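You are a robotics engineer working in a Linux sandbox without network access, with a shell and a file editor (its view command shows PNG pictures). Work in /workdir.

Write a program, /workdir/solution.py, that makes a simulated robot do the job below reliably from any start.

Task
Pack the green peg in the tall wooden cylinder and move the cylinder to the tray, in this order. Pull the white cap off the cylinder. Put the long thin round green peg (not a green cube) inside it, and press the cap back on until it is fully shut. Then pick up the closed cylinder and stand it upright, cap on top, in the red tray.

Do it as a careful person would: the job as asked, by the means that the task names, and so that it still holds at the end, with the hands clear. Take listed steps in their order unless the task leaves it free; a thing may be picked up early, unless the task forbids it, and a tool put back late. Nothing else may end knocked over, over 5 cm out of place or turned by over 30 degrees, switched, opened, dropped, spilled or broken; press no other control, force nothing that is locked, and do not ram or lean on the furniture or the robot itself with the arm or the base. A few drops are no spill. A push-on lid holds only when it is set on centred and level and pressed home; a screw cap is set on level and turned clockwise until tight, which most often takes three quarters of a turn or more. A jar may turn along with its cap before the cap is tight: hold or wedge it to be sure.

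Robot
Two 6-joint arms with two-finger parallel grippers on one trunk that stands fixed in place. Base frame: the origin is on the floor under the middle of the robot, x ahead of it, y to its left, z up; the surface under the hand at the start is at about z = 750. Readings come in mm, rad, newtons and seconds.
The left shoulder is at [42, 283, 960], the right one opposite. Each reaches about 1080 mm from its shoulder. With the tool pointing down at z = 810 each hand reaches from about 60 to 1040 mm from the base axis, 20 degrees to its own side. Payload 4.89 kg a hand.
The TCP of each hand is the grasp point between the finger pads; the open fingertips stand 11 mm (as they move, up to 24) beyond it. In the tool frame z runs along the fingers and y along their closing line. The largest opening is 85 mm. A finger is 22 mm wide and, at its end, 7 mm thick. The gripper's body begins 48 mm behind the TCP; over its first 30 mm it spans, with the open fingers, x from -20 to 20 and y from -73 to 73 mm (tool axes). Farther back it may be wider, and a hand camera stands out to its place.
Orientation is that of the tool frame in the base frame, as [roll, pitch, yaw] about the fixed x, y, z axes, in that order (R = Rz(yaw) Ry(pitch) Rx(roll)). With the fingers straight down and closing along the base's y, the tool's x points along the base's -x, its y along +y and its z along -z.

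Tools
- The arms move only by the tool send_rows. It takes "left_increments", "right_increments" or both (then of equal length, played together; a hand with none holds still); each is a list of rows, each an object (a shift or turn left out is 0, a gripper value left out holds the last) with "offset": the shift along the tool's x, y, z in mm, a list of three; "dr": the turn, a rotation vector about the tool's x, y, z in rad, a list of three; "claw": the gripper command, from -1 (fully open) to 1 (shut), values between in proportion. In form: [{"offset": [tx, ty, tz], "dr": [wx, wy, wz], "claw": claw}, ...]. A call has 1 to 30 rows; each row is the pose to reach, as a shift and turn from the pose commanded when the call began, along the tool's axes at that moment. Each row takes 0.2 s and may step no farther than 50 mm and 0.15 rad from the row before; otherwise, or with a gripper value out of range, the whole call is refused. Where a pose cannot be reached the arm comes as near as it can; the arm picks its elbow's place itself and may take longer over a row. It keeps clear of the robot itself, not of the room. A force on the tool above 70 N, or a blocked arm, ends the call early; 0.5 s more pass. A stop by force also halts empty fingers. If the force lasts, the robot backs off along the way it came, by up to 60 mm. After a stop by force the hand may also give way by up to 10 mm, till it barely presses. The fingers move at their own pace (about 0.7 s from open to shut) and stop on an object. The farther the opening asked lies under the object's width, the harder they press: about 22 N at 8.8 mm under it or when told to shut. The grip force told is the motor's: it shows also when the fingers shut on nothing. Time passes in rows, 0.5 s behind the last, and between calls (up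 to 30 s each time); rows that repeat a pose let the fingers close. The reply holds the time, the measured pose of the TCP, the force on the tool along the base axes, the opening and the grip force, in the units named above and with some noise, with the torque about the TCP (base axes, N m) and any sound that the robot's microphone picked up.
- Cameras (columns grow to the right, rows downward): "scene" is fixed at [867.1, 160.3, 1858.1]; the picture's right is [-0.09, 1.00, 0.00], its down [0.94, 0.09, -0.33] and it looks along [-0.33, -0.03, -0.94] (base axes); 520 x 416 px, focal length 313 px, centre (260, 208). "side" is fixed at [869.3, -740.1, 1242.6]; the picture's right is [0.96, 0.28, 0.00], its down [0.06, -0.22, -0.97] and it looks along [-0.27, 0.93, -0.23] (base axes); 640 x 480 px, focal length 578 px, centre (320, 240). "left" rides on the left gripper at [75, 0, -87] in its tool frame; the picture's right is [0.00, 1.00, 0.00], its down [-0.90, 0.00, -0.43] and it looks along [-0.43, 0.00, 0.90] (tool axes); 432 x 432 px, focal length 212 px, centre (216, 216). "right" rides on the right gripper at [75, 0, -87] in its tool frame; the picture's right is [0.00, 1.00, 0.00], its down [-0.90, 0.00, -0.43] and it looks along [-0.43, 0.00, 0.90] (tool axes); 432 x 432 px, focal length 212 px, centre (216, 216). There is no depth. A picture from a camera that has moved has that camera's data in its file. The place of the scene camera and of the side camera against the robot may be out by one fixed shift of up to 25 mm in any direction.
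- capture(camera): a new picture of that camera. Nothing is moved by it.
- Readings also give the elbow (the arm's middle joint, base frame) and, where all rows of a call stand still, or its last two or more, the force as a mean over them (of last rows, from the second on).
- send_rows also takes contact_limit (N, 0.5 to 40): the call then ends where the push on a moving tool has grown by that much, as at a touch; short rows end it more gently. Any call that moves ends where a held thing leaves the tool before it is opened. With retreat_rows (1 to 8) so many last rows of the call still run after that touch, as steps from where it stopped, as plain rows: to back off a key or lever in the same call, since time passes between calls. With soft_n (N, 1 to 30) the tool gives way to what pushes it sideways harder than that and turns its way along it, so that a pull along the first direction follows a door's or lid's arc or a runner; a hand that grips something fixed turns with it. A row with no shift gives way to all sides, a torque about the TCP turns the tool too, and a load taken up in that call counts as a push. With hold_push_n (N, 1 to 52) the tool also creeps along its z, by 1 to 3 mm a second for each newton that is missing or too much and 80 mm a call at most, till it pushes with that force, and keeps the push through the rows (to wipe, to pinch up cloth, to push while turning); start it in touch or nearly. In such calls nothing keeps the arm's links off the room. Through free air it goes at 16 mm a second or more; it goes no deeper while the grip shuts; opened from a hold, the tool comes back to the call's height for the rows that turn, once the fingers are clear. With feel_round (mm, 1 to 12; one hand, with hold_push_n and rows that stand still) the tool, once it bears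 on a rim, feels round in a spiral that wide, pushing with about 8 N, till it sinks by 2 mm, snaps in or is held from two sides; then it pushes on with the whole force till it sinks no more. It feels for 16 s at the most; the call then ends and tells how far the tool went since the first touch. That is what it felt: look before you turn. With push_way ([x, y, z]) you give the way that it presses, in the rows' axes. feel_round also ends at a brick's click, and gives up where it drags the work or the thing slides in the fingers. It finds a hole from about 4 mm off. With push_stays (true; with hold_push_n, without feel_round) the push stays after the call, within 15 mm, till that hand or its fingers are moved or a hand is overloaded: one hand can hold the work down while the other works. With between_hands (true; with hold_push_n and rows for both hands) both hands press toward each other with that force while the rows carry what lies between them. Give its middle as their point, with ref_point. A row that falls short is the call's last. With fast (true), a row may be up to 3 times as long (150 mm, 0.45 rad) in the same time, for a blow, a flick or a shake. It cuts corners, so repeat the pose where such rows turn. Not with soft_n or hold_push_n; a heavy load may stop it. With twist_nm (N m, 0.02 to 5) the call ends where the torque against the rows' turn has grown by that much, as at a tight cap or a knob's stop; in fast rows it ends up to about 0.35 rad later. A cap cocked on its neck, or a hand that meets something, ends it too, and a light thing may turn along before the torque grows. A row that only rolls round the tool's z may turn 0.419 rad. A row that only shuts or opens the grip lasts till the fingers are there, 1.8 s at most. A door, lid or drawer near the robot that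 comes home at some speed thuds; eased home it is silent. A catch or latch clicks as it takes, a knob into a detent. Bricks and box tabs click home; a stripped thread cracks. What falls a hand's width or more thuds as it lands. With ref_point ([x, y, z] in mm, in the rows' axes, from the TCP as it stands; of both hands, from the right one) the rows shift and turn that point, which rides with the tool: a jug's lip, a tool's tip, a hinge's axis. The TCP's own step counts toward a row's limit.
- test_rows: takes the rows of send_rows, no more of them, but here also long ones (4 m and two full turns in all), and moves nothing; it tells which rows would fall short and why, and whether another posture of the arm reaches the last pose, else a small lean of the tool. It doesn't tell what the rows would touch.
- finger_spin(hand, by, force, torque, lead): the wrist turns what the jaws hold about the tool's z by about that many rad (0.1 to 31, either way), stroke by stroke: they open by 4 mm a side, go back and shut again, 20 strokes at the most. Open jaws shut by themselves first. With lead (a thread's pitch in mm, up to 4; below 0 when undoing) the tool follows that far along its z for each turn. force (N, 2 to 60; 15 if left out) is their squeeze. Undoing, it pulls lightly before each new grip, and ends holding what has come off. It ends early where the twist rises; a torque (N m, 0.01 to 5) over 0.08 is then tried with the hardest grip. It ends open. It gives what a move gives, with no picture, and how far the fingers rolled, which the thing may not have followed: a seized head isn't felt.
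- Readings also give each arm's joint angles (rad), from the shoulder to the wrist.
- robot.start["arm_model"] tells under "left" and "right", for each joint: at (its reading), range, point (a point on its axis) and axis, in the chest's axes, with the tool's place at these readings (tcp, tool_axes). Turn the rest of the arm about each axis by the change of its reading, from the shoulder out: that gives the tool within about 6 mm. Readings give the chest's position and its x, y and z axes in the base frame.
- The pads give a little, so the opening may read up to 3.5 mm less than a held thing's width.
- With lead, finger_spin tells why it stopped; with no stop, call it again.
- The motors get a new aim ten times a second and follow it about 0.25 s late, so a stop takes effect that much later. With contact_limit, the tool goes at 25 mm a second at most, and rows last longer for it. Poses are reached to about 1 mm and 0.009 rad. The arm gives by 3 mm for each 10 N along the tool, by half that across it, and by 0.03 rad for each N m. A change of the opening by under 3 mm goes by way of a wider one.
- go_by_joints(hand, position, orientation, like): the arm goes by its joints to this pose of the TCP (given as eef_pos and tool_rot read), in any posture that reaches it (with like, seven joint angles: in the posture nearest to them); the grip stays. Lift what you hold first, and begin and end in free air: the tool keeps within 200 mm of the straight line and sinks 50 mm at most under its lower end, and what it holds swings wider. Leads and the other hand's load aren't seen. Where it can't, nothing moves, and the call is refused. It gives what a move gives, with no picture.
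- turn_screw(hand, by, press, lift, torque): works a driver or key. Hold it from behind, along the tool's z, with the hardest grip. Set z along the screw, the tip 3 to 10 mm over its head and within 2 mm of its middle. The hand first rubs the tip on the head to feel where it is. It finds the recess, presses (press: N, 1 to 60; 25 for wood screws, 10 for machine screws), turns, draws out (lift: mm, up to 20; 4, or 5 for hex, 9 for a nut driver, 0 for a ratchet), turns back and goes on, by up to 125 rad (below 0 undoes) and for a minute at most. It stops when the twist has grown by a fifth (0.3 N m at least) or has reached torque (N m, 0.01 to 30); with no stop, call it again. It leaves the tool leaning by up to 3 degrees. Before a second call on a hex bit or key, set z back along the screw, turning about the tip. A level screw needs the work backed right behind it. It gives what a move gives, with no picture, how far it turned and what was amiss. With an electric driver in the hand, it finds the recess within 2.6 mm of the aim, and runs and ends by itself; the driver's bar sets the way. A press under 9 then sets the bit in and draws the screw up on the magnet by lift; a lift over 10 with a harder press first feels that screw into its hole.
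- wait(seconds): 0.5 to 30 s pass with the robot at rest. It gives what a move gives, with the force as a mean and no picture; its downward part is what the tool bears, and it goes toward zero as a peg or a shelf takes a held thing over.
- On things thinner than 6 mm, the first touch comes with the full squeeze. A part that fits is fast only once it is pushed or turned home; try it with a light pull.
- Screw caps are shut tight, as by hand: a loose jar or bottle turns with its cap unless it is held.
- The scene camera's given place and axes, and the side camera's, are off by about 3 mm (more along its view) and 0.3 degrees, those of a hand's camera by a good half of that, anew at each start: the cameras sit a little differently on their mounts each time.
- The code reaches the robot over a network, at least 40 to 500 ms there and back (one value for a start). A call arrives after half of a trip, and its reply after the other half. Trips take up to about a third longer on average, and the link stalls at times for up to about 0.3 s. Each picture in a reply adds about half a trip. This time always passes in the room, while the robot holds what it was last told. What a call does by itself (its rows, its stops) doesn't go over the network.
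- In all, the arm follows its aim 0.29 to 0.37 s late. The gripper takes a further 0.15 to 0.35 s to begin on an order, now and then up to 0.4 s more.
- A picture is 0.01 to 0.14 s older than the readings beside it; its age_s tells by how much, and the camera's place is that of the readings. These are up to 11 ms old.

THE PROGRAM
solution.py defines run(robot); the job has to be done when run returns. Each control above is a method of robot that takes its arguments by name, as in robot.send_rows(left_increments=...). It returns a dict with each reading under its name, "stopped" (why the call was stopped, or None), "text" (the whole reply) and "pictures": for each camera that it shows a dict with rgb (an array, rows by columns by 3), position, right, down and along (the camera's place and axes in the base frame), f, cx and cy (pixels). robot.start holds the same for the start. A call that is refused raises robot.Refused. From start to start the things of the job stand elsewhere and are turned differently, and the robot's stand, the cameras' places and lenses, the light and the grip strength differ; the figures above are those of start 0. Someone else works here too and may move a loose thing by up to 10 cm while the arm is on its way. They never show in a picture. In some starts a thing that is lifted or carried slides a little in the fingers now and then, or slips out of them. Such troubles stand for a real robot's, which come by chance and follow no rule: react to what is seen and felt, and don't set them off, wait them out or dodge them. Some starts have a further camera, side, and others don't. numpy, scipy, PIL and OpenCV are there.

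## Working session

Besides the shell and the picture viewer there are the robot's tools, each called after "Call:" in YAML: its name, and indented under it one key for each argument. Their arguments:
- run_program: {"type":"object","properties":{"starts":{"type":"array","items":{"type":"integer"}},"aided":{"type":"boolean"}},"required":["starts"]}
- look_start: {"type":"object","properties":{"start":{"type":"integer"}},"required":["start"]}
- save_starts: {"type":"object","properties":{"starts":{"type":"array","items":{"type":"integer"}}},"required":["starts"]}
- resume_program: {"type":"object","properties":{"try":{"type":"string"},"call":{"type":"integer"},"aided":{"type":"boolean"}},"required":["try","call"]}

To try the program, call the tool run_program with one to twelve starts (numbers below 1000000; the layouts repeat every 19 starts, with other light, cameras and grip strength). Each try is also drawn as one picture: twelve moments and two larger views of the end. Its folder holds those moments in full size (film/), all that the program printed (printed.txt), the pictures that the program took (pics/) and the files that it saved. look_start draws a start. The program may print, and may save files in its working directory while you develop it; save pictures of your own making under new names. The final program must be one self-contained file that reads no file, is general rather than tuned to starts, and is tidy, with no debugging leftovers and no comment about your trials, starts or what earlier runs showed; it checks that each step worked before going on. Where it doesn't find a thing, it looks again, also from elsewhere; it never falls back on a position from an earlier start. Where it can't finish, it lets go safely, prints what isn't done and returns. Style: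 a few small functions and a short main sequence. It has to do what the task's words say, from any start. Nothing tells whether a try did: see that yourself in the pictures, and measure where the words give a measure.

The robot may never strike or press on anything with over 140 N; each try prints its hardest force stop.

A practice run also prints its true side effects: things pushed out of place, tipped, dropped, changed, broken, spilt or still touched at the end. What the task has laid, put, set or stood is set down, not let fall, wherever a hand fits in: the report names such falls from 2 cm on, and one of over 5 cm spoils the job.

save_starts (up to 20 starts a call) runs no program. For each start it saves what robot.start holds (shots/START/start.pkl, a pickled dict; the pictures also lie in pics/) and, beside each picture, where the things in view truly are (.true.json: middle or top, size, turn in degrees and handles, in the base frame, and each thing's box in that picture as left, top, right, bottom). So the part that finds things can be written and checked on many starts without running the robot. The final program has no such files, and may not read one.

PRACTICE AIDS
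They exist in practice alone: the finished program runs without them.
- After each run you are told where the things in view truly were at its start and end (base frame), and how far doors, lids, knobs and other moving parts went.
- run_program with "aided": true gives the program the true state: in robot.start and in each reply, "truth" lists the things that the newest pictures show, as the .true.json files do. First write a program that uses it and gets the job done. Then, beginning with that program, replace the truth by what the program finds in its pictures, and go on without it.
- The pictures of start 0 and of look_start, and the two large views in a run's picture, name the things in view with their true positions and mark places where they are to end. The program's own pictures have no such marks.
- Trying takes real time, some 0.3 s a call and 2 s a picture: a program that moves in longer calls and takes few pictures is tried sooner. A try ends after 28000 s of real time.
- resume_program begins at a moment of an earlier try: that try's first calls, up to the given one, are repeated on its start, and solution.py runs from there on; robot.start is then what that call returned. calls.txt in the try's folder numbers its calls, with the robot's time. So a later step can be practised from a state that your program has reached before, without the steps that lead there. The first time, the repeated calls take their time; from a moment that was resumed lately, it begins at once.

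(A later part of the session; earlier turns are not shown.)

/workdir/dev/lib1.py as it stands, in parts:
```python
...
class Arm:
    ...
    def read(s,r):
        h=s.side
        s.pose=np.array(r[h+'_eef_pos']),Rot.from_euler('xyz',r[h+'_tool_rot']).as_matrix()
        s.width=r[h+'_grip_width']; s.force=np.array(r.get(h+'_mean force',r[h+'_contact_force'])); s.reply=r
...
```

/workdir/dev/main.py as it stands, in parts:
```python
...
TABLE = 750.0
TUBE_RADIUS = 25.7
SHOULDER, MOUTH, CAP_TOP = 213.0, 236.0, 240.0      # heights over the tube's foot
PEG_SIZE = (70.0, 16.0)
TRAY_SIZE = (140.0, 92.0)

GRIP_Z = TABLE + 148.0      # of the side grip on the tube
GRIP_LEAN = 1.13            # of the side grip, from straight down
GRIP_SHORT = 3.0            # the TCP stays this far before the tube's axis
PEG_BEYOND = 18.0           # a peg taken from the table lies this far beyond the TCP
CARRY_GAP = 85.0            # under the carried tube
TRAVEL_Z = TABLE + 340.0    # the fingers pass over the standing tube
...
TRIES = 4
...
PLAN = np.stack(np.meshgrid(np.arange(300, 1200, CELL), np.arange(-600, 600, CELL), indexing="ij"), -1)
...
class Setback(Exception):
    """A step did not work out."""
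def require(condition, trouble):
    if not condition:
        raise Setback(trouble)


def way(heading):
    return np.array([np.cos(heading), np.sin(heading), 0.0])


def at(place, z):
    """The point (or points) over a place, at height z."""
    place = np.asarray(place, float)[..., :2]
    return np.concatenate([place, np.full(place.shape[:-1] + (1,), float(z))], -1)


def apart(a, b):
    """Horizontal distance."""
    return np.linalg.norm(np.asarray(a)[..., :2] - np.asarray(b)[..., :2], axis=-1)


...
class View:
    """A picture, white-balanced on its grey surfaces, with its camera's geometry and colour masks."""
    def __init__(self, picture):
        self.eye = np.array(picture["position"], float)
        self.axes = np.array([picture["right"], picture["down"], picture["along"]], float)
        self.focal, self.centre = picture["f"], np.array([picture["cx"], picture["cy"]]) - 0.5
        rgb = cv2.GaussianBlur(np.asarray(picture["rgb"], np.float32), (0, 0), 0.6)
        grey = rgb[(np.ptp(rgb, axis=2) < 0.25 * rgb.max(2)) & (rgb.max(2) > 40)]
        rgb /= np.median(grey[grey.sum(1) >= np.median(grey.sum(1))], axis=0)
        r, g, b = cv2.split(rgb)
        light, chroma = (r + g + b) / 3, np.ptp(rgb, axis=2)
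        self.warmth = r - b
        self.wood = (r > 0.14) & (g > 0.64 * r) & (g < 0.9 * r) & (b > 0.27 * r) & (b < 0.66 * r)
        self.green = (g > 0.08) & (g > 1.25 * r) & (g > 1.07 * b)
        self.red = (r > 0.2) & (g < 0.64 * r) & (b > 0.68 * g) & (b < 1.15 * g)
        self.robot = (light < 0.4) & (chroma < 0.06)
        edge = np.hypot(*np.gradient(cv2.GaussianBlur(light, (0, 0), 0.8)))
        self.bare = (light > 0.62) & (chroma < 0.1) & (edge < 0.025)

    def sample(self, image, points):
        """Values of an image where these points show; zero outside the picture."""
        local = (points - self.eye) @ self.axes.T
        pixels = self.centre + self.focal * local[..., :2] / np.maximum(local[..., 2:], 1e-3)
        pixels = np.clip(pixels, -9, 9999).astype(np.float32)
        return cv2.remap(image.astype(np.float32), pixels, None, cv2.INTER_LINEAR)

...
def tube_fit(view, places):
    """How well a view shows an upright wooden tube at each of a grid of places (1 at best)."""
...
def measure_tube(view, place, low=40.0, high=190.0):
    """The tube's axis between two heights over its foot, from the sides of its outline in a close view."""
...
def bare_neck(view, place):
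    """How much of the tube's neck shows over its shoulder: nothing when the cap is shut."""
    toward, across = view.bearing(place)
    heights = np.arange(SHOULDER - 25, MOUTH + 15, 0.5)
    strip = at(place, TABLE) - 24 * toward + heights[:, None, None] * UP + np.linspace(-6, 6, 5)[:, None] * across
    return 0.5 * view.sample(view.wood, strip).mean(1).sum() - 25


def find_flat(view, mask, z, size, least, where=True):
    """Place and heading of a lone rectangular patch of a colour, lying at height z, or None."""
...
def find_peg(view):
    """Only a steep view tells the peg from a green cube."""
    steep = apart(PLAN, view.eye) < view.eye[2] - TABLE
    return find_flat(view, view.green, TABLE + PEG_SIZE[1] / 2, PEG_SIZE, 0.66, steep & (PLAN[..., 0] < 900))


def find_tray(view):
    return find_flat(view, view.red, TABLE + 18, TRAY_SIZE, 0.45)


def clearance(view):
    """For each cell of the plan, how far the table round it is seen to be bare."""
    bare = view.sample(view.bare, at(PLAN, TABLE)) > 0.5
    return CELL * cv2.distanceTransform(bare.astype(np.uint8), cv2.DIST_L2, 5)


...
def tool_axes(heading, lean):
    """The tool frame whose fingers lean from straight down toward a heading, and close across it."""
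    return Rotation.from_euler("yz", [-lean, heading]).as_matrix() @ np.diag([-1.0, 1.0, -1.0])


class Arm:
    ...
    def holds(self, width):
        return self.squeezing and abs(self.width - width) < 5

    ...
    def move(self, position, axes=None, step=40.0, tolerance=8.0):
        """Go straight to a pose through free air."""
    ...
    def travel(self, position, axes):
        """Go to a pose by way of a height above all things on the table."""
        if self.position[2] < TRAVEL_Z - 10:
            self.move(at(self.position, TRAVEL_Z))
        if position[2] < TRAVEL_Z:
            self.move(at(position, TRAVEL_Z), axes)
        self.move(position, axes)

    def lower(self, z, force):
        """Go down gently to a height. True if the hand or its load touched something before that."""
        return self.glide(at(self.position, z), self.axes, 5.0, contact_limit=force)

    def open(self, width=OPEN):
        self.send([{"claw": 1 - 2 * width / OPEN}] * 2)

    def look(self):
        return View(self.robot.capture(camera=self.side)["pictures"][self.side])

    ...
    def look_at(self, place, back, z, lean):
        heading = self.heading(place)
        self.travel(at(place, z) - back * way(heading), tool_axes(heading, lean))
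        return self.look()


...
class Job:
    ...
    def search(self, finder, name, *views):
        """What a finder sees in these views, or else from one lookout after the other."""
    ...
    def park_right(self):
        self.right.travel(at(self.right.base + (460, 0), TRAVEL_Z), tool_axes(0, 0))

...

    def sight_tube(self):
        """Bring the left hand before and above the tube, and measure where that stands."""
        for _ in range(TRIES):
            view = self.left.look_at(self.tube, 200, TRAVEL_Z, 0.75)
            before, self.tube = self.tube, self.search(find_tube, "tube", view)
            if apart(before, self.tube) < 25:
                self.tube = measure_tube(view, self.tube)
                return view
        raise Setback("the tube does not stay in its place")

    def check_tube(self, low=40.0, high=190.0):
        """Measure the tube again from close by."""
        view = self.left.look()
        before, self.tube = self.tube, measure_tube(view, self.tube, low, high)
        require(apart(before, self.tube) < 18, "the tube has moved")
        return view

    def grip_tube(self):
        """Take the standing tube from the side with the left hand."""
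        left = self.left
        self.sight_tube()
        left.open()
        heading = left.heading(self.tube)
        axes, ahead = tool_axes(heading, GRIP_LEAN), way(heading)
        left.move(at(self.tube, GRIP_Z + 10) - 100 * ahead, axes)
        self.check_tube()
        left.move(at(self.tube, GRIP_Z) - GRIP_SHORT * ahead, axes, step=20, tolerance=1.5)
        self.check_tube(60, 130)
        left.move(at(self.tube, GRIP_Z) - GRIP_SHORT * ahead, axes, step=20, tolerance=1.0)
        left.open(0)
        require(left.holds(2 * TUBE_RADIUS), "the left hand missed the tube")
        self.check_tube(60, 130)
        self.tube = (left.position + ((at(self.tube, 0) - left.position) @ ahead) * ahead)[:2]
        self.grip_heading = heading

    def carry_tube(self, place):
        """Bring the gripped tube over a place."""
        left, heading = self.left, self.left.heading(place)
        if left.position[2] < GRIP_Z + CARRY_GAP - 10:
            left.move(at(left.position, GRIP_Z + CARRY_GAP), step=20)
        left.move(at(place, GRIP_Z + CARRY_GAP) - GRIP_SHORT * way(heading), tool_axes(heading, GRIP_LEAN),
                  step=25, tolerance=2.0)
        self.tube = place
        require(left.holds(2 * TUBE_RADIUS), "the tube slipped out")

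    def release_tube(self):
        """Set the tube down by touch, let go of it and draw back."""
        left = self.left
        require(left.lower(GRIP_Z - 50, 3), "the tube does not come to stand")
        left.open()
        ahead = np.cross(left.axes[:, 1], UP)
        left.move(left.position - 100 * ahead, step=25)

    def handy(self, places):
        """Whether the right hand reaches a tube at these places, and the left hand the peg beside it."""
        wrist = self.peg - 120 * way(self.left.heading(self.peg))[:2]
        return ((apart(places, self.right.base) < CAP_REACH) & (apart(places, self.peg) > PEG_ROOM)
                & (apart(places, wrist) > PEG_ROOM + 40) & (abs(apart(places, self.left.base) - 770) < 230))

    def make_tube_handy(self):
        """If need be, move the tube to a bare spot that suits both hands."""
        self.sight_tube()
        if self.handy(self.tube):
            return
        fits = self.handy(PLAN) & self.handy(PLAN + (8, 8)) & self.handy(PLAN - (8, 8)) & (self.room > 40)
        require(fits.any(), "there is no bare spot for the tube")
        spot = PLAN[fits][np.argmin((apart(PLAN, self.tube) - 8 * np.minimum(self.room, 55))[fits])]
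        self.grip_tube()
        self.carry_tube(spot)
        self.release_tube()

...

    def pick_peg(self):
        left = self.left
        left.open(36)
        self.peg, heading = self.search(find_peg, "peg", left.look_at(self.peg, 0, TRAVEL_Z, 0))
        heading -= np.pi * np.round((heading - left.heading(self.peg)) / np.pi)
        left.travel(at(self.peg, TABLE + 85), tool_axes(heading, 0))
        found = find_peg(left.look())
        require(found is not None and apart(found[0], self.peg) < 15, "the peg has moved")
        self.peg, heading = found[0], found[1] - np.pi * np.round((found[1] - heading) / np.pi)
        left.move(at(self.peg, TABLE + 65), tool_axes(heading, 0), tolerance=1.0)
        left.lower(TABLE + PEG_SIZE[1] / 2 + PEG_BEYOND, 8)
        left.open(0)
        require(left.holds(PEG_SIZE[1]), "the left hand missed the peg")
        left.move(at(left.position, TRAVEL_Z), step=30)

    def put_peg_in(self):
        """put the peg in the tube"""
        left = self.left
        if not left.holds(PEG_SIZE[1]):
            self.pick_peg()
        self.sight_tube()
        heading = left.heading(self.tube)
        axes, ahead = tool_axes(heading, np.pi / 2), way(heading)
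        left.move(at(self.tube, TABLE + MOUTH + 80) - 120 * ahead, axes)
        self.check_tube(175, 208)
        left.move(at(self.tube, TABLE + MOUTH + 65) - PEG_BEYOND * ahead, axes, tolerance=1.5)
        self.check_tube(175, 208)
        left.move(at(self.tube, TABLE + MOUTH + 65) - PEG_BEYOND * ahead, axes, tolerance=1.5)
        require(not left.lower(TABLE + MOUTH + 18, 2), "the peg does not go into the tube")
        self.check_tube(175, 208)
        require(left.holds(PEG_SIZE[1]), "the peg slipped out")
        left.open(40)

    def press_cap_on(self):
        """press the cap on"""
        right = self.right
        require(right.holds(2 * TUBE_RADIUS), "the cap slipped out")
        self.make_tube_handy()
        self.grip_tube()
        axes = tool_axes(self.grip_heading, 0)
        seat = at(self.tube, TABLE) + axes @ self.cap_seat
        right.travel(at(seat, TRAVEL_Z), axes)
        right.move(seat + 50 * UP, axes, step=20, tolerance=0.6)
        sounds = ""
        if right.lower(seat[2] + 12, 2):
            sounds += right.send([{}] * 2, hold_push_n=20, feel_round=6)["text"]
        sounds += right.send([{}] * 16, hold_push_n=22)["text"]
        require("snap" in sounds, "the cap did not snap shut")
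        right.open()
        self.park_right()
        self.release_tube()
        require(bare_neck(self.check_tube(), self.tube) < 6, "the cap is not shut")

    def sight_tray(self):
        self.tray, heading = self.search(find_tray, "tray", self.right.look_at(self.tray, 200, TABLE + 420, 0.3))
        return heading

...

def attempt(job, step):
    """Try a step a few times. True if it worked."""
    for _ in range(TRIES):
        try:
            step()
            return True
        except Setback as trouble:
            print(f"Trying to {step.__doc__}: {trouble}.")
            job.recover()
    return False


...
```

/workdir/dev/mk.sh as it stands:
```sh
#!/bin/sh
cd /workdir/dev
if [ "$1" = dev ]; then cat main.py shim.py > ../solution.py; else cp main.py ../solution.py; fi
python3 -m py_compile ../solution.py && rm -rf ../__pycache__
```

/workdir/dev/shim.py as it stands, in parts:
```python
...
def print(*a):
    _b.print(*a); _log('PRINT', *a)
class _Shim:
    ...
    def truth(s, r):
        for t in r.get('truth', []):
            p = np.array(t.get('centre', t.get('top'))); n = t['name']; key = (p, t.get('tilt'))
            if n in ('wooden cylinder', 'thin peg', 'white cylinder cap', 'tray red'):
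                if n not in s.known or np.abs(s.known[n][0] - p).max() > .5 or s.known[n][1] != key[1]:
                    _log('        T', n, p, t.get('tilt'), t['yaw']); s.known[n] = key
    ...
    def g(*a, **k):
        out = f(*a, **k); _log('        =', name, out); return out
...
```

View /workdir/my/m1.png

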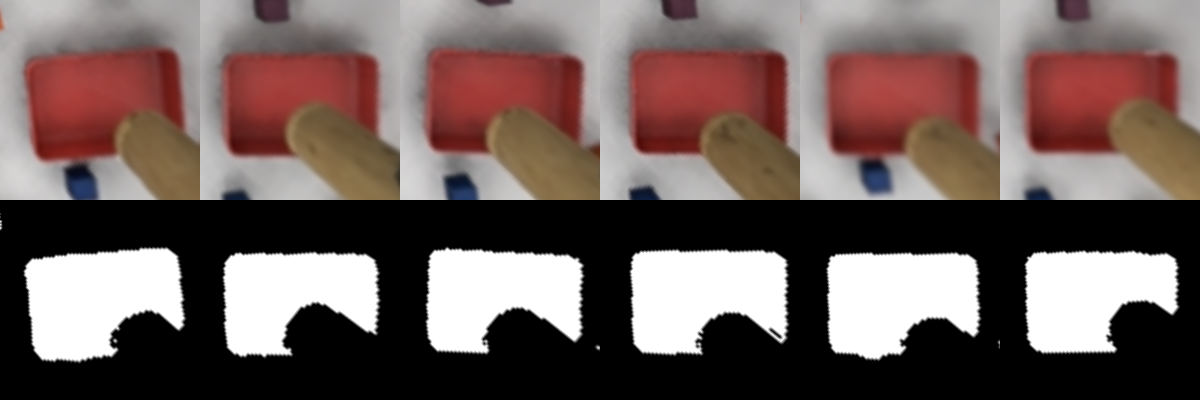

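```bash
cd /workdir/dev; python3 - <<'E'
import re
s=open('main.py').read()
def sub(a,b):
    global s
    assert s.count(a)==1,(s.count(a),a)
    s=s.replace(a,b)
def between(a,b,new):
    global s
    i=s.index(a);j=s.index(b,i)
    s=s[:i]+new+s[j:]
sub("TRAY_SIZE = (140.0, 92.0)","TRAY_SIZE = (152.0, 102.0)")
sub("self.warmth = r - b","self.warmth = g - b")
sub("""        self.bare = (light > 0.62)""","""        self.grey = (light > 0.35) & (chroma < 0.15 * light)
        self.bare = (light > 0.62)""")
sub('''def clearance(view):''','''def peg_grips(view, place, heading):
    """Grips on the peg as (shift along it, opening), those with most room for the fingers first."""
    def cost(grip):
        shift, opening = grip
        along = shift + np.linspace(-14, 14, 15)[:, None, None]
        across = np.outer([-1, 1], opening / 2 + np.linspace(0, 11, 6)).reshape(-1, 1)
        feet = at(place, TABLE) + along * way(heading) + across * way(heading + np.pi / 2)
        return 300 * (1 - view.sample(view.grey, feet).mean()) + abs(shift) / 4 - opening / 2
    return sorted([(shift, opening) for shift in range(-27, 28, 9) for opening in (36, 26)], key=cost)


def clearance(view):''')
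sub("""            self.move(at(self.position, TRAVEL_Z))
        if position[2]""","""            self.move(at(self.position - 80 * self.axes[:, 2], TRAVEL_Z))
        if position[2]""")
between("    def sight_tube(self):","    def carry_tube(self",'''    def sight_tube(self):
        """Bring the left hand before and above the tube, and see where that stands."""
        for _ in range(TRIES):
            view = self.left.look_at(self.tube, 200, TRAVEL_Z, 0.75)
            before, self.tube = self.tube, self.search(find_tube, "tube", view)
            if apart(before, self.tube) < 40:
                return
        raise Setback("the tube does not stay in its place")

    def check_tube(self, low=60.0, high=135.0, leeway=12.0):
        """Measure the tube's place from close by."""
        view = self.left.look()
        before, self.tube = self.tube, measure_tube(view, self.tube, low, high)
        require(apart(before, self.tube) < leeway, "the tube has moved")
        return view

    def grip_tube(self):
        """Take the standing tube from the side with the left hand, which watches it as it draws near."""
        left = self.left
        self.sight_tube()
        left.open()
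        heading = left.heading(self.tube)
        axes, ahead = tool_axes(heading, GRIP_LEAN), way(heading)
        left.move(at(self.tube, GRIP_Z + 10) - 115 * ahead, axes)
        self.check_tube(60, 190, leeway=35)
        for back in (80, 52, 27, GRIP_SHORT):
            left.move(at(self.tube, GRIP_Z) - back * ahead, axes, step=15)
            self.check_tube()
        left.move(at(self.tube, GRIP_Z) - GRIP_SHORT * ahead, axes, tolerance=1.0)
        left.open(0)
        require(left.holds(2 * TUBE_RADIUS), "the left hand missed the tube")
        self.check_tube()
        self.tube = (left.position + ((at(self.tube, 0) - left.position) @ ahead) * ahead)[:2]
        self.grip_heading, self.taken_from = heading, self.tube

''')
sub("""        self.sight_tube()
        if self.handy(self.tube):
            return
""","""        if self.handy(self.tube):
            return
""")
between("    def pick_peg(self):","    def press_cap_on(self",'''    def pick_peg(self):
        """Pick the lying peg up from above, with its longer end toward the hand's camera."""
        left = self.left
        left.open(36)
        self.peg, heading = self.search(find_peg, "peg", left.look_at(self.peg, 0, TRAVEL_Z, 0))
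        self.make_tube_handy()
        heading -= np.pi * np.round((heading - left.heading(self.peg)) / np.pi)
        left.travel(at(self.peg, TABLE + 85), tool_axes(heading, 0))
        for k in range(TRIES):
            view = left.look()
            found = find_peg(view)
            require(found is not None and apart(found[0], self.peg) < 12, "the peg has moved")
            self.peg, heading = found[0], found[1] - np.pi * np.round((found[1] - heading) / np.pi)
            shift, opening = peg_grips(view, self.peg, heading)[k]
            left.open(opening)
            left.move(at(self.peg, TABLE + 65) + shift * way(heading), tool_axes(heading, 0), tolerance=1.0)
            left.lower(TABLE + PEG_SIZE[1] / 2 + PEG_BEYOND, 4)
            if left.position[2] < TABLE + PEG_SIZE[1] / 2 + PEG_BEYOND + 3:
                break
            left.move(at(self.peg, TABLE + 85))
        left.open(0)
        require(left.holds(PEG_SIZE[1]), "the left hand missed the peg")
        left.move(at(left.position, TRAVEL_Z), step=30)

    def put_peg_in(self):
        """put the peg in the tube"""
        left = self.left
        if not left.holds(PEG_SIZE[1]):
            self.pick_peg()
        self.sight_tube()
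        heading = left.heading(self.tube)
        axes, ahead = tool_axes(heading, np.pi / 2), way(heading)
        left.move(at(self.tube, TABLE + MOUTH + 72) - 130 * ahead, axes)
        self.check_tube(170, 210, leeway=35)
        for back in (70, PEG_BEYOND):
            left.move(at(self.tube, TABLE + MOUTH + 72) - back * ahead, axes, step=20)
            self.check_tube(190, 210)
        left.move(at(self.tube, TABLE + MOUTH + 72) - PEG_BEYOND * ahead, axes, tolerance=1.5)
        require(not left.lower(TABLE + MOUTH + 18, 2), "the peg does not go into the tube")
        self.check_tube(175, 210)
        require(left.holds(PEG_SIZE[1]), "the peg slipped out")
        left.open(40)

''')
between("    def sight_tray(self):","def attempt(",'''    def tube_over_tray(self):
        """Look at the tray with the right hand. True if the tube is over its middle."""
        found = find_tray(self.right.look_at(self.tray, 200, TABLE + 420, 0.3))
        require(found is not None, "the tray is not where it was")
        self.tray = found[0]
        return apart(self.tube, self.tray) < 8

    def stand_in_tray(self):
        """stand the tube in the tray"""
        self.grip_tube()
        for _ in range(TRIES):
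            self.carry_tube(self.tray)
            if self.tube_over_tray():
                break
        self.release_tube()
        require(bare_neck(self.check_tube(), self.tube) < 10, "the cap is not shut")
        require(self.tube_over_tray(), "the tube is not in the tray")
        self.park_right()
        self.left.move(at(self.left.position, TRAVEL_Z))

    def recover(self):
        if not self.right.holds(2 * TUBE_RADIUS):
            self.right.open()
        self.park_right()
        if self.left.holds(2 * TUBE_RADIUS):
            if self.left.position[2] > GRIP_Z + CARRY_GAP / 2:
                self.carry_tube(self.taken_from)
            self.release_tube()


''')
open('main.py','w').write(s)
s=open('shim.py').read()
s=s.replace("np.abs(s.known[n][0] - p).max() > .5 or s.known[n][1] != key[1]","np.abs(s.known[n][0] - p).max() > 1.5 or s.known[n][1] != key[1]")
open('shim.py','w').write(s)
E
./mk.sh dev
cat > ev.py <<'E'
"""events in dev logs: things moved without a hand, slides in the grip, setbacks"""
import sys,re,glob,numpy as np
np.set_printoptions(precision=0,suppress=True)
for run in sorted(glob.glob('/workdir/runs/%s_start*'%sys.argv[1])):
    L=open(run+'/log.txt').read().split('\n');out=[]
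    pos={};hand={'l':None,'r':None};w={'l':85,'r':85};g={'l':0,'r':0};held={};calls=[]
    for l in L:
        m=re.match(r'\s*(\d+)\s+([\d.]+) ([lr]) (\S+) \d+ \[(.*?)\] F \[(.*?)\] w (\S+) (\S+)(.*)',l)
        if m: calls.append([m,{}]);continue
        m=re.match(r'\s+T (.*) \[(.*)\] (\S+)',l)
        if m:
            p=np.array(m[2].split(),float)
            if calls: calls[-1][1][m[1]]=(p,m[3])
            else: pos[m[1]]=p
        if l.startswith('PRINT') or 'Error' in l: calls[-1][1].setdefault('msg',[]).append(l[6:90])
    for m,T in calls:
        h=m[3];p=np.array(m[5].split(),float);old=hand[h];hand[h]=p;w[h]=float(m[7]);g[h]=float(m[8]);tag='#%s %s'%(m[1],'/'.join(m[4].split('/')[-3:]))
        if 'stopped' in m[9] and 'changed by' not in m[9]: out.append(tag+m[9][:110])
        for n,v in T.items():
            if n=='msg': continue
            q,t=v;d=q-pos.get(n,q);pos[n]=q
            holder={'wooden cylinder':('l',51),'thin peg':('l',15.5),'white cylinder cap':('r',52.5)}.get(n)
            inhand=holder and g[holder[0]]>5 and abs(w[holder[0]]-holder[1])<4
            tubeheld=g['l']>5 and abs(w['l']-51)<4
            if inhand:
                rel=q[2]-hand[holder[0]][2];ref={'wooden cylinder':-30,'white cylinder cap':-10}.get(n)
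                if ref and (abs(rel-held.get(n,ref))>4.5 or int(t)>3): out.append('%s SLIDE %s rel %.0f tilt %s'%(tag,n[:6],rel-ref,t));held[n]=rel
            else:
                held.pop(n,None)
                if np.linalg.norm(d)>8 and not(tubeheld and n!='tray red') and not (n=='thin peg' and np.linalg.norm((q-pos['wooden cylinder'])[:2])<20) and not(n[:5]=='white' and np.linalg.norm(q-pos['wooden cylinder']-[0,0,109])<5):
                    out.append('%s MOVED %s by %s to %s tilt %s hand %s->%s'%(tag,n[:6],d,q,t,old,p))
        out+=['   '+x for x in T.get('msg',[]) if x!='Done.']
    c,t=pos['wooden cylinder'],pos['tray red']
    print(run.split('_')[-1],'tube-tray',c-t,'peg',pos['thin peg']-c,'cap',pos['white cylinder cap']-c,'t',calls[-1][0][2]);[print('    ',o) for o in out]
E
python3 ev.py 008 | cut -c1-190
```

```text
start11 tube-tray [  3.   5. 118.] peg [ 13.  -5. -75.] cap [  0.   0. 109.] t 283.0
     #126 look_from/travel/move SLIDE wooden rel 4 tilt 39
     #135 stand_in_tray/carry_tube/move SLIDE wooden rel -0 tilt 1
        Trying to stand the tube in the tray: the tube is not in the tray.
        Trying to stand the tube in the tray: the tube has moved.
        Trying to stand the tube in the tray: the tube has moved.
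        Trying to stand the tube in the tray: the tube has moved.
        Not done: stand the tube in the tray
start12 tube-tray [ 12.   1. 118.] peg [ 13.  -5. -75.] cap [  0.   0. 109.] t 212.6
     #43 park_right/travel/move SLIDE white  rel 5 tilt 1
     #115 look_from/travel/move SLIDE wooden rel 3 tilt 39
     #117 look_from/travel/move SLIDE wooden rel 2 tilt 37
     #119 stand_in_tray/carry_tube/move SLIDE wooden rel -5 tilt 2
start17 tube-tray [  6.   2. 118.] peg [ -7.   8. -75.] cap [  0.   0. 109.] t 223.8
     #89 press_cap_on the right tool went since the first touch: [1.2, -0.7, -22.8] heard: snap stopped in row 2 (right hand): it s
start18 tube-tray [ -2. -21. 118.] peg [ 12.  -5. -75.] cap [  0.   0. 109.] t 213.9
     #88 press_cap_on the right tool went since the first touch: [0.7, 2.4, -22.8] heard: snap stopped in row 2 (right hand): it sa
     #113 look_from/travel/move SLIDE wooden rel 5 tilt 39
     #115 look_from/travel/move SLIDE wooden rel 5 tilt 39
     #117 stand_in_tray/carry_tube/move SLIDE wooden rel -1 tilt 0
start19 tube-tray [  0.   2. 118.] peg [  1.  -2. -75.] cap [  0.   0. 109.] t 224.3
start20 tube-tray [  4. -12. 118.] peg [ -7.   0. -75.] cap [  0.   0. 109.] t 222.5
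     #93 press_cap_on the right tool went since the first touch: [0.8, -2.4, -22.6] heard: snap stopped in row 2 (right hand): it s
start22 tube-tray [  2. -22. 118.] peg [ -2.  -2. -75.] cap [  0.   0. 109.] t 235.3
start3 tube-tray [ 169. -278.  114.] peg [-330.  164. -110.] cap [-270. -202.  216.] t 161.0
     #21 make_tube_handy/carry_tube/move SLIDE wooden rel -5 tilt 2
     #55 put_peg_in/pick_peg/move MOVED thin p by [-60. -25.   0.] to [464. -53. 758.] tilt 90 hand [522. -28. 834.]->[523. -29. 815.]
        Trying to put the peg in the tube: the left hand missed the peg.
        Trying to put the peg in the tube: the left hand missed the peg.
        Trying to put the peg in the tube: the left hand missed the peg.
        Trying to put the peg in the tube: the left hand missed the peg.
        Not done: put the peg in the tube; press the cap on; stand the tube in the tray
```

Call:
run_program:
  starts: [23,24,25,26,27,28,29,30,31,32,33,34]
  aided: true

```text
start 23: the program ran to its end; ended at 256 s after 141 calls; force stops 0; side effects: none; picture: runs/009_start23/film.png
truly, at the start (base frame, mm): wooden cylinder middle [977.0, 176.0, 868.0], turned 162.0 degrees; thin peg middle [574.0, -29.0, 758.0], turned -87.0 degrees; tray red top [660.0, 80.0, 754.0], turned 90.0 degrees
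truly, at the end (base frame, mm): wooden cylinder middle [663.0, 84.0, 872.0], turned 152.0 degrees; thin peg middle [665.0, 83.0, 797.0], turned -95.0 degrees; tray red top [660.0, 80.0, 754.0], turned 90.0 degrees; white cylinder cap middle [663.0, 84.0, 981.0], turned 153.0 degrees; bottle cap middle [523.0, 44.0, 778.0], turned -129.0 degrees; hazelnut drink bottle middle [464.0, 93.0, 779.0], turned -129.0 degrees; cube middle [567.0, 56.0, 762.0], turned 96.0 degrees; cube middle [640.0, 253.0, 787.0], turned 148.0 degrees; cube middle [489.0, 192.0, 762.0], turned 148.0 degrees; sorting tray middle [660.0, 80.0, 764.0], turned 90.0 degrees; cube middle [494.0, -20.0, 762.0], turned 141.0 degrees; cube middle [641.0, 251.0, 762.0], turned 103.0 degrees; cube middle [603.0, 270.0, 762.0], turned 132.0 degrees; cube middle [397.0, 57.0, 762.0], turned 130.0 degrees; cube middle [741.0, 167.0, 762.0], turned 115.0 degrees; cube middle [603.0, -71.0, 762.0], turned 107.0 degrees
Done.

start 24: the program ran to its end; ended at 311 s after 161 calls; force stops 0; side effects: none; picture: runs/009_start24/film.png
truly, at the start (base frame, mm): wooden cylinder middle [921.0, 41.0, 868.0], turned 0.0 degrees; thin peg middle [574.0, -78.0, 758.0], turned -87.0 degrees; tray red top [660.0, 30.0, 754.0], turned 90.0 degrees
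truly, at the end (base frame, mm): wooden cylinder middle [666.0, 37.0, 872.0], turned 3.0 degrees; thin peg middle [664.0, 38.0, 797.0], turned -104.0 degrees; tray red top [660.0, 31.0, 754.0], turned 90.0 degrees; white cylinder cap middle [666.0, 37.0, 981.0], turned 0.0 degrees; bottle cap middle [523.0, -6.0, 778.0], turned -129.0 degrees; hazelnut drink bottle middle [464.0, 43.0, 779.0], turned -129.0 degrees; cube middle [567.0, 6.0, 762.0], turned 96.0 degrees; cube middle [640.0, 203.0, 787.0], turned 148.0 degrees; cube middle [489.0, 142.0, 762.0], turned 148.0 degrees; sorting tray middle [660.0, 31.0, 764.0], turned 90.0 degrees; cube middle [641.0, 201.0, 762.0], turned 103.0 degrees; cube middle [603.0, 221.0, 762.0], turned 132.0 degrees; cube middle [472.0, 193.0, 762.0], turned 147.0 degrees; cube middle [494.0, -70.0, 762.0], turned 141.0 degrees; cube middle [741.0, 118.0, 762.0], turned 115.0 degrees; cube middle [397.0, 7.0, 762.0], turned 130.0 degrees
Done.

start 25: the program ran to its end; ended at 234 s after 138 calls; force stops 0; side effects: none; picture: runs/009_start25/film.png
truly, at the start (base frame, mm): wooden cylinder middle [847.0, 117.0, 868.0], turned 80.0 degrees; thin peg middle [524.0, -29.0, 758.0], turned -87.0 degrees; tray red top [610.0, 80.0, 754.0], turned 90.0 degrees
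truly, at the end (base frame, mm): wooden cylinder middle [622.0, 88.0, 872.0], turned 79.0 degrees; thin peg middle [618.0, 88.0, 797.0], turned -102.0 degrees; tray red top [610.0, 80.0, 754.0], turned 90.0 degrees; white cylinder cap middle [622.0, 88.0, 981.0], turned 84.0 degrees; bottle cap middle [473.0, 44.0, 778.0], turned -129.0 degrees; hazelnut drink bottle middle [414.0, 93.0, 779.0], turned -129.0 degrees; cube middle [517.0, 56.0, 762.0], turned 96.0 degrees; cube middle [590.0, 253.0, 787.0], turned 148.0 degrees; cube middle [439.0, 192.0, 762.0], turned 148.0 degrees; sorting tray middle [610.0, 80.0, 764.0], turned 90.0 degrees; cube middle [591.0, 251.0, 762.0], turned 103.0 degrees; cube middle [553.0, 270.0, 762.0], turned 132.0 degrees; cube middle [422.0, 243.0, 762.0], turned 147.0 degrees; cube middle [444.0, -20.0, 762.0], turned 141.0 degrees; cube middle [691.0, 167.0, 762.0], turned 115.0 degrees; cube middle [347.0, 57.0, 762.0], turned 130.0 degrees
Done.

start 26: the program ran to its end; ended at 261 s after 147 calls; force stops 0; side effects: none; picture: runs/009_start26/film.png
truly, at the start (base frame, mm): wooden cylinder middle [1010.0, 132.0, 868.0], turned -171.0 degrees; thin peg middle [574.0, 22.0, 758.0], turned -87.0 degrees; tray red top [660.0, 130.0, 754.0], turned 90.0 degrees; cube middle [472.0, 293.0, 762.0], turned 147.0 degrees; cube middle [489.0, 242.0, 762.0], turned 148.0 degrees; cube middle [639.0, 303.0, 787.0], turned 148.0 degrees; cube middle [394.0, 272.0, 762.0], turned 132.0 degrees; hazelnut drink bottle middle [464.0, 143.0, 779.0], turned -129.0 degrees
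truly, at the end (base frame, mm): wooden cylinder middle [667.0, 135.0, 872.0], turned -174.0 degrees; thin peg middle [659.0, 124.0, 797.0], turned -67.0 degrees; tray red top [660.0, 130.0, 754.0], turned 90.0 degrees; white cylinder cap middle [667.0, 135.0, 981.0], turned -174.0 degrees; bottle cap middle [523.0, 94.0, 778.0], turned -129.0 degrees; hazelnut drink bottle middle [464.0, 143.0, 779.0], turned -129.0 degrees; cube middle [567.0, 106.0, 762.0], turned 96.0 degrees; cube middle [639.0, 303.0, 787.0], turned 148.0 degrees; cube middle [489.0, 242.0, 762.0], turned 148.0 degrees; sorting tray middle [660.0, 130.0, 764.0], turned 90.0 degrees; cube middle [494.0, 30.0, 762.0], turned 141.0 degrees; cube middle [640.0, 301.0, 762.0], turned 103.0 degrees; cube middle [472.0, 293.0, 762.0], turned 147.0 degrees; cube middle [603.0, 321.0, 762.0], turned 132.0 degrees; cube middle [397.0, 107.0, 762.0], turned 130.0 degrees; cube middle [741.0, 218.0, 762.0], turned 115.0 degrees
Done.

start 27: the program ran to its end; ended at 221 s after 141 calls; force stops 0; side effects: none; picture: runs/009_start27/film.png
truly, at the start (base frame, mm): wooden cylinder middle [915.0, 72.0, 868.0], turned 161.0 degrees; thin peg middle [624.0, -29.0, 758.0], turned -87.0 degrees; tray red top [710.0, 80.0, 754.0], turned 90.0 degrees
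truly, at the end (base frame, mm): wooden cylinder middle [714.0, 91.0, 872.0], turned 163.0 degrees; thin peg middle [713.0, 94.0, 797.0], turned -88.0 degrees; tray red top [710.0, 80.0, 754.0], turned 90.0 degrees; white cylinder cap middle [714.0, 91.0, 981.0], turned 168.0 degrees; bottle cap middle [573.0, 44.0, 778.0], turned -129.0 degrees; hazelnut drink bottle middle [514.0, 93.0, 779.0], turned -129.0 degrees; cube middle [617.0, 56.0, 762.0], turned 96.0 degrees; cube middle [690.0, 253.0, 787.0], turned 148.0 degrees; cube middle [539.0, 192.0, 762.0], turned 148.0 degrees; sorting tray middle [710.0, 80.0, 764.0], turned 90.0 degrees; cube middle [691.0, 251.0, 762.0], turned 103.0 degrees; cube middle [522.0, 243.0, 762.0], turned 147.0 degrees; cube middle [544.0, -20.0, 762.0], turned 141.0 degrees; cube middle [653.0, 270.0, 762.0], turned 132.0 degrees; cube middle [447.0, 57.0, 762.0], turned 130.0 degrees; cube middle [791.0, 167.0, 762.0], turned 115.0 degrees
Done.

start 28: the program ran to its end; ended at 304 s after 158 calls; force stops 0; side effects: none; picture: runs/009_start28/film.png
truly, at the start (base frame, mm): wooden cylinder middle [968.0, 128.0, 868.0], turned 172.0 degrees; thin peg middle [574.0, -79.0, 758.0], turned -87.0 degrees; tray red top [660.0, 30.0, 754.0], turned 90.0 degrees
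truly, at the end (base frame, mm): wooden cylinder middle [666.0, 36.0, 872.0], turned 160.0 degrees; thin peg middle [680.0, 35.0, 797.0], turned -110.0 degrees; tray red top [659.0, 29.0, 754.0], turned 90.0 degrees; white cylinder cap middle [666.0, 36.0, 981.0], turned 160.0 degrees; bottle cap middle [523.0, -6.0, 778.0], turned -129.0 degrees; hazelnut drink bottle middle [464.0, 43.0, 779.0], turned -129.0 degrees; cube middle [567.0, 6.0, 762.0], turned 96.0 degrees; cube middle [640.0, 203.0, 787.0], turned 148.0 degrees; cube middle [489.0, 142.0, 762.0], turned 148.0 degrees; sorting tray middle [659.0, 29.0, 764.0], turned 90.0 degrees; cube middle [641.0, 201.0, 762.0], turned 103.0 degrees; cube middle [603.0, 220.0, 762.0], turned 132.0 degrees; cube middle [472.0, 193.0, 762.0], turned 147.0 degrees; cube middle [494.0, -70.0, 762.0], turned 141.0 degrees; cube middle [741.0, 117.0, 762.0], turned 115.0 degrees; cube middle [397.0, 7.0, 762.0], turned 130.0 degrees
Trying to put the peg in the tube: the left hand missed the peg.
Done.

start 29: the program ran to its end; ended at 248 s after 155 calls; force stops 0; side effects: none; picture: runs/009_start29/film.png
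truly, at the start (base frame, mm): wooden cylinder middle [907.0, 101.0, 868.0], turned 88.0 degrees; thin peg middle [524.0, -29.0, 758.0], turned -87.0 degrees; tray red top [610.0, 80.0, 754.0], turned 90.0 degrees
truly, at the end (base frame, mm): wooden cylinder middle [612.0, 87.0, 872.0], turned 84.0 degrees; thin peg middle [609.0, 87.0, 797.0], turned 115.0 degrees; tray red top [610.0, 80.0, 754.0], turned 90.0 degrees; white cylinder cap middle [612.0, 87.0, 981.0], turned 84.0 degrees; bottle cap middle [473.0, 44.0, 778.0], turned -129.0 degrees; hazelnut drink bottle middle [414.0, 93.0, 779.0], turned -129.0 degrees; cube middle [517.0, 56.0, 762.0], turned 96.0 degrees; cube middle [590.0, 253.0, 787.0], turned 148.0 degrees; cube middle [439.0, 192.0, 762.0], turned 148.0 degrees; sorting tray middle [610.0, 80.0, 764.0], turned 90.0 degrees; cube middle [591.0, 251.0, 762.0], turned 103.0 degrees; cube middle [422.0, 243.0, 762.0], turned 147.0 degrees; cube middle [444.0, -20.0, 762.0], turned 141.0 degrees; cube middle [553.0, 270.0, 762.0], turned 132.0 degrees; cube middle [347.0, 57.0, 762.0], turned 130.0 degrees; cube middle [691.0, 167.0, 762.0], turned 115.0 degrees
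Trying to put the peg in the tube: the peg has moved.
Done.

start 30: the program ran to its end; ended at 235 s after 144 calls; force stops 0; side effects: none; picture: runs/009_start30/film.png
truly, at the start (base frame, mm): wooden cylinder middle [933.0, 39.0, 868.0], turned -143.0 degrees; thin peg middle [574.0, -29.0, 758.0], turned -87.0 degrees; tray red top [685.0, 43.0, 754.0], turned 95.0 degrees
truly, at the end (base frame, mm): wooden cylinder middle [689.0, 47.0, 872.0], turned -148.0 degrees; thin peg middle [690.0, 44.0, 797.0], turned -93.0 degrees; tray red top [685.0, 43.0, 754.0], turned 95.0 degrees; white cylinder cap middle [689.0, 47.0, 981.0], turned -149.0 degrees; bottle cap middle [523.0, 44.0, 778.0], turned -129.0 degrees; cube middle [567.0, 56.0, 762.0], turned 96.0 degrees; hazelnut drink bottle middle [464.0, 93.0, 779.0], turned -129.0 degrees; sorting tray middle [685.0, 43.0, 764.0], turned 95.0 degrees; cube middle [640.0, 253.0, 787.0], turned 148.0 degrees; cube middle [494.0, -20.0, 762.0], turned 141.0 degrees; cube middle [603.0, -71.0, 762.0], turned 107.0 degrees; cube middle [489.0, 192.0, 762.0], turned 148.0 degrees; cube middle [741.0, 167.0, 762.0], turned 115.0 degrees; cube middle [641.0, 251.0, 762.0], turned 103.0 degrees; cube middle [770.0, 24.0, 762.0], turned 97.0 degrees; cube middle [603.0, 270.0, 762.0], turned 132.0 degrees
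Done.

start 31: the program ran to its end; ended at 240 s after 140 calls; force stops 0; side effects: none; picture: runs/009_start31/film.png
truly, at the start (base frame, mm): wooden cylinder middle [893.0, 161.0, 868.0], turned 126.0 degrees; thin peg middle [574.0, 21.0, 758.0], turned -87.0 degrees; tray red top [692.0, 96.0, 754.0], turned 90.0 degrees
truly, at the end (base frame, mm): wooden cylinder middle [694.0, 103.0, 872.0], turned 118.0 degrees; thin peg middle [706.0, 97.0, 797.0], turned -78.0 degrees; tray red top [693.0, 96.0, 754.0], turned 90.0 degrees; white cylinder cap middle [694.0, 103.0, 981.0], turned 115.0 degrees; bottle cap middle [523.0, 94.0, 778.0], turned -129.0 degrees; cube middle [567.0, 106.0, 762.0], turned 96.0 degrees; hazelnut drink bottle middle [464.0, 143.0, 779.0], turned -129.0 degrees; sorting tray middle [693.0, 96.0, 764.0], turned 90.0 degrees; cube middle [640.0, 303.0, 787.0], turned 148.0 degrees; cube middle [494.0, 30.0, 762.0], turned 141.0 degrees; cube middle [603.0, -21.0, 762.0], turned 107.0 degrees; cube middle [489.0, 242.0, 762.0], turned 148.0 degrees; cube middle [741.0, 217.0, 762.0], turned 115.0 degrees; cube middle [641.0, 301.0, 762.0], turned 103.0 degrees; cube middle [770.0, 74.0, 762.0], turned 97.0 degrees; cube middle [603.0, 320.0, 762.0], turned 132.0 degrees
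Done.

start 32: the program ran to its end; ended at 316 s after 179 calls; force stops 0; side effects: none; picture: runs/009_start32/film.png
truly, at the start (base frame, mm): wooden cylinder middle [999.0, 64.0, 868.0], turned -65.0 degrees; thin peg middle [574.0, -78.0, 758.0], turned -87.0 degrees; tray red top [660.0, 30.0, 754.0], turned 90.0 degrees
truly, at the end (base frame, mm): wooden cylinder middle [671.0, 37.0, 872.0], turned -73.0 degrees; thin peg middle [672.0, 35.0, 797.0], turned 76.0 degrees; tray red top [660.0, 30.0, 754.0], turned 90.0 degrees; white cylinder cap middle [671.0, 37.0, 981.0], turned -73.0 degrees; bottle cap middle [523.0, -5.0, 778.0], turned -129.0 degrees; hazelnut drink bottle middle [463.0, 43.0, 779.0], turned -129.0 degrees; cube middle [567.0, 6.0, 762.0], turned 96.0 degrees; cube middle [640.0, 203.0, 787.0], turned 148.0 degrees; cube middle [489.0, 142.0, 762.0], turned 148.0 degrees; sorting tray middle [660.0, 30.0, 764.0], turned 90.0 degrees; cube middle [641.0, 201.0, 762.0], turned 103.0 degrees; cube middle [603.0, 221.0, 762.0], turned 132.0 degrees; cube middle [472.0, 193.0, 762.0], turned 147.0 degrees; cube middle [494.0, -70.0, 762.0], turned 141.0 degrees; cube middle [741.0, 118.0, 762.0], turned 115.0 degrees; cube middle [397.0, 7.0, 762.0], turned 130.0 degrees
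Trying to put the peg in the tube: the peg has moved.
Done.

start 33: the program ran to its end; ended at 225 s after 150 calls; force stops 0; side effects: none; picture: runs/009_start33/film.png
truly, at the start (base frame, mm): wooden cylinder middle [700.0, -53.0, 868.0], turned -74.0 degrees; thin peg middle [574.0, -29.0, 758.0], turned -87.0 degrees; tray red top [660.0, 80.0, 754.0], turned 90.0 degrees
truly, at the end (base frame, mm): wooden cylinder middle [666.0, 82.0, 872.0], turned -66.0 degrees; thin peg middle [664.0, 82.0, 797.0], turned -98.0 degrees; tray red top [661.0, 80.0, 754.0], turned 90.0 degrees; white cylinder cap middle [666.0, 82.0, 981.0], turned -66.0 degrees; bottle cap middle [523.0, 44.0, 778.0], turned -129.0 degrees; hazelnut drink bottle middle [464.0, 93.0, 779.0], turned -129.0 degrees; cube middle [567.0, 56.0, 762.0], turned 96.0 degrees; cube middle [640.0, 253.0, 787.0], turned 148.0 degrees; cube middle [489.0, 192.0, 762.0], turned 148.0 degrees; sorting tray middle [661.0, 80.0, 764.0], turned 90.0 degrees; cube middle [494.0, -20.0, 762.0], turned 141.0 degrees; cube middle [641.0, 251.0, 762.0], turned 103.0 degrees; cube middle [472.0, 243.0, 762.0], turned 147.0 degrees; cube middle [603.0, 270.0, 762.0], turned 132.0 degrees; cube middle [397.0, 57.0, 762.0], turned 130.0 degrees; cube middle [741.0, 167.0, 762.0], turned 115.0 degrees
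Trying to stand the tube in the tray: the tube is not in the tray.
Done.

start 34: the program ran to its end; ended at 244 s after 163 calls; force stops 0; side effects: none; picture: runs/009_start34/film.png
truly, at the start (base frame, mm): wooden cylinder middle [959.0, 27.0, 868.0], turned -164.0 degrees; thin peg middle [574.0, -79.0, 758.0], turned -87.0 degrees; tray red top [660.0, 30.0, 754.0], turned 90.0 degrees; cube middle [640.0, 203.0, 787.0], turned 148.0 degrees; cube middle [426.0, -175.0, 762.0], turned 123.0 degrees
truly, at the end (base frame, mm): wooden cylinder middle [661.0, 38.0, 872.0], turned -171.0 degrees; thin peg middle [663.0, 34.0, 797.0], turned -95.0 degrees; tray red top [660.0, 30.0, 754.0], turned 90.0 degrees; white cylinder cap middle [661.0, 38.0, 981.0], turned -171.0 degrees; bottle cap middle [523.0, -6.0, 778.0], turned -129.0 degrees; hazelnut drink bottle middle [464.0, 43.0, 779.0], turned -129.0 degrees; cube middle [567.0, 6.0, 762.0], turned 96.0 degrees; cube middle [640.0, 203.0, 787.0], turned 148.0 degrees; cube middle [489.0, 142.0, 762.0], turned 148.0 degrees; sorting tray middle [660.0, 30.0, 764.0], turned 90.0 degrees; cube middle [641.0, 201.0, 762.0], turned 103.0 degrees; cube middle [603.0, 220.0, 762.0], turned 132.0 degrees; cube middle [472.0, 193.0, 762.0], turned 147.0 degrees; cube middle [494.0, -70.0, 762.0], turned 141.0 degrees; cube middle [741.0, 117.0, 762.0], turned 115.0 degrees; cube middle [397.0, 7.0, 762.0], turned 130.0 degrees
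Done.
```

```bash
cd /workdir/dev; python3 ev.py 009 | grep -v "first touch" | cut -c1-190; grep -c "first touch" ../runs/009*/log.txt | tr '\n' ' '
```

```text
start23 tube-tray [  3.   4. 118.] peg [  2.  -1. -75.] cap [ -1.   0. 109.] t 256.1
     #104 press_cap_on SLIDE white  rel 5 tilt 0
start24 tube-tray [  7.   6. 118.] peg [ -3.   2. -75.] cap [  0.   0. 109.] t 310.5
     #123 press_cap_on SLIDE white  rel 7 tilt 1
start25 tube-tray [ 12.   8. 118.] peg [ -3.   0. -75.] cap [  0.   0. 109.] t 233.7
     #22 make_tube_handy/carry_tube/move SLIDE wooden rel -49 tilt 0
start26 tube-tray [  7.   5. 118.] peg [ -8. -11. -75.] cap [  1.   0. 109.] t 260.7
start27 tube-tray [  4.  11. 118.] peg [ -1.   3. -75.] cap [  0.   0. 109.] t 221.4
     #98 press_cap_on/travel/move SLIDE white  rel 6 tilt 1
start28 tube-tray [  6.   6. 118.] peg [ 14.  -1. -75.] cap [  0.   0. 109.] t 303.3
     #63 put_peg_in/pick_peg/move MOVED thin p by [-49. -20.   0.] to [525. -99. 758.] tilt 90 hand [573. -78. 835.]->[574. -81. 815.]
        Trying to put the peg in the tube: the left hand missed the peg.
start29 tube-tray [  2.   7. 118.] peg [ -3.   0. -75.] cap [  0.   0. 109.] t 248.2
     #51 park_right/travel/move SLIDE white  rel 5 tilt 1
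     #64 put_peg_in/pick_peg/move MOVED thin p by [-18.  25.   0.] to [506.  -4. 758.] tilt 90 hand [524. -28. 835.]->[526. -28. 815.]
        Trying to put the peg in the tube: the peg has moved.
start30 tube-tray [  4.   4. 118.] peg [  1.  -3. -75.] cap [  0.   0. 109.] t 234.5
     #100 press_cap_on/travel/move SLIDE white  rel 8 tilt 0
     #101 press_cap_on/move SLIDE white  rel 14 tilt 0
start31 tube-tray [  3.   6. 118.] peg [ 11.  -5. -75.] cap [ -1.   1. 109.] t 240.2
start32 tube-tray [ 11.   7. 118.] peg [  1.  -2. -75.] cap [ -1.   0. 109.] t 315.9
     #23 make_tube_handy/carry_tube/move SLIDE wooden rel -16 tilt 2
     #85 put_peg_in/pick_peg/move MOVED thin p by [-26.  36.   0.] to [548. -42. 758.] tilt 90 hand [574. -75. 835.]->[575. -79. 815.]
        Trying to put the peg in the tube: the peg has moved.
start33 tube-tray [  6.   2. 118.] peg [ -2.   0. -75.] cap [  0.   0. 109.] t 224.5
        Trying to stand the tube in the tray: the tube is not in the tray.
start34 tube-tray [  1.   7. 118.] peg [  2.  -3. -75.] cap [  0.   1. 109.] t 243.6
../runs/009_start23/log.txt:0 ../runs/009_start24/log.txt:1 ../runs/009_start25/log.txt:1 ../runs/009_start26/log.txt:0 ../runs/009_start27/log.txt:0 ../runs/009_start28/log.txt:0 ../runs/009_start29/log.txt:1 ../runs/009_start30/log.txt:0 ../runs/009_start31/log.txt:1 ../runs/009_start32/log.txt:0 ../runs/009_start33/log.txt:0 ../runs/009_start34/log.txt:1 
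```

```bash
cd /workdir/dev; for w in pop snap thud; do echo $w $(for r in ../runs/00[89]*; do grep -c "heard.*$w" $r/log.txt; done); done; cat > t5.py <<'E'
exec(open('main.py').read())
import json,glob,sys,re
from PIL import Image
np.set_printoptions(precision=1,suppress=True)
def load(f):
    d=json.load(open(f[:-4]+'.json')); d['rgb']=np.array(Image.open(f).convert('RGB')); return d
def caps(run):
    """pictures with the caller and the truth at that time"""
    pos={};out=[];fs=[f for f in sorted(glob.glob(run+'/pics/*.png')) if '/000_' not in f]
    for l in open(run+'/log.txt'):
        m=re.match(r'\s+T (.*) \[(.*)\] (\S+)',l)
        if m: pos[m[1]]=np.array(m[2].split(),float)
        if ' CAP ' in l: out.append((fs[len(out)],l.split()[3],dict(pos)))
    return out
if __name__=='__main__':
  E={z:[] for z in (768,773,778)}
  for run in sorted(glob.glob('../runs/009*')):
    o=[];sc=[]
    for f,w,T in caps(run):
        if 'tube_over_tray' in w:
            v=View(load(f))
            for z in E: E[z].append(find_flat(v,v.red,z,TRAY_SIZE,.4)[0]-T['tray red'][:2])
        if 'sight_tube' in w or w.startswith('survey'):
            v=View(load(f));P=PLAN[::3,::3];fit=tube_fit(v,P);d=apart(P,T['wooden cylinder'])
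            sc.append('%.2f/%.2f'%(fit[d<40].max(),fit[d>120].max()))
    print(run[-2:],*sc, re.findall(r'bare_neck (\S{4})',open(run+'/log.txt').read()))
  for z in E: print(z,np.mean(E[z],0),np.std(E[z],0),np.abs(E[z]).max(0))
E
python3 t5.py
```

```text
pop 1 1 1 1 1 1 1 1 1 1 1 1 1 1 1 1 1 1 1 1
snap 1 1 1 1 1 1 1 0 1 1 1 1 1 1 1 1 1 1 1 1
thud 1 1 1 1 1 1 1 0 1 1 1 1 1 1 1 1 1 1 1 1
23 0.81/0.33 0.77/0.17 0.77/0.07 0.80/0.10 0.80/0.14 1.00/0.39 0.77/0.08 ['23.2', '1.89', '5.21']
24 0.76/0.40 0.77/0.27 0.79/0.00 0.77/0.13 1.00/0.46 0.77/0.00 1.00/0.52 0.77/0.10 ['23.5', '1.66', '6.37']
25 0.80/0.17 0.77/0.17 0.84/0.00 0.78/0.02 0.77/0.00 1.00/0.38 0.82/0.00 ['24.0', '1.84', '6.09']
26 0.52/0.13 0.65/0.17 0.70/0.17 0.78/0.02 0.80/0.11 0.77/0.18 1.00/0.53 0.80/0.11 ['24.8', '3.68', '7.17']
27 0.87/0.40 0.77/0.28 0.80/0.00 0.77/0.02 0.77/0.01 1.00/0.36 0.77/0.04 ['24.5', '1.90', '5.83']
28 0.78/0.41 0.75/0.17 0.78/0.02 0.77/0.01 0.55/0.00 1.00/0.42 1.00/0.45 0.80/0.03 ['24.2', '1.62', '6.87']
29 0.81/0.40 0.77/0.28 0.80/0.00 0.82/0.11 0.83/0.11 1.00/0.36 0.90/0.08 ['22.0', '-0.1', '4.40']
30 0.79/0.34 0.77/0.29 0.80/0.00 0.79/0.12 0.82/0.12 1.00/0.41 0.77/0.09 ['22.0', '0.03', '3.87']
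31 0.76/0.17 0.77/0.17 0.79/0.00 0.83/0.10 0.84/0.14 1.00/0.45 0.80/0.13 ['22.7', '0.51', '4.26']
32 0.75/0.42 0.75/0.17 0.80/0.03 0.80/0.05 1.00/0.45 0.55/0.00 1.00/0.62 1.00/0.40 0.80/0.01 ['24.9', '3.25', '6.93']
33 0.76/0.14 0.77/0.06 0.83/0.00 0.81/0.00 1.00/0.39 0.82/0.00 0.72/0.09 0.77/0.02 ['22.5', '1.11', '5.47', '4.57']
34 0.75/0.32 0.70/0.17 0.77/0.00 0.77/0.14 1.00/0.60 0.77/0.02 1.00/0.66 0.77/0.16 ['24.7', '1.73', '6.79']
768 [3.4 4. ] [1.2 1.9] [6. 7.]
773 [1.3 1.7] [1.3 1.9] [4. 4.]
778 [-0.9 -1.1] [1.5 1.7] [4. 4.]
```

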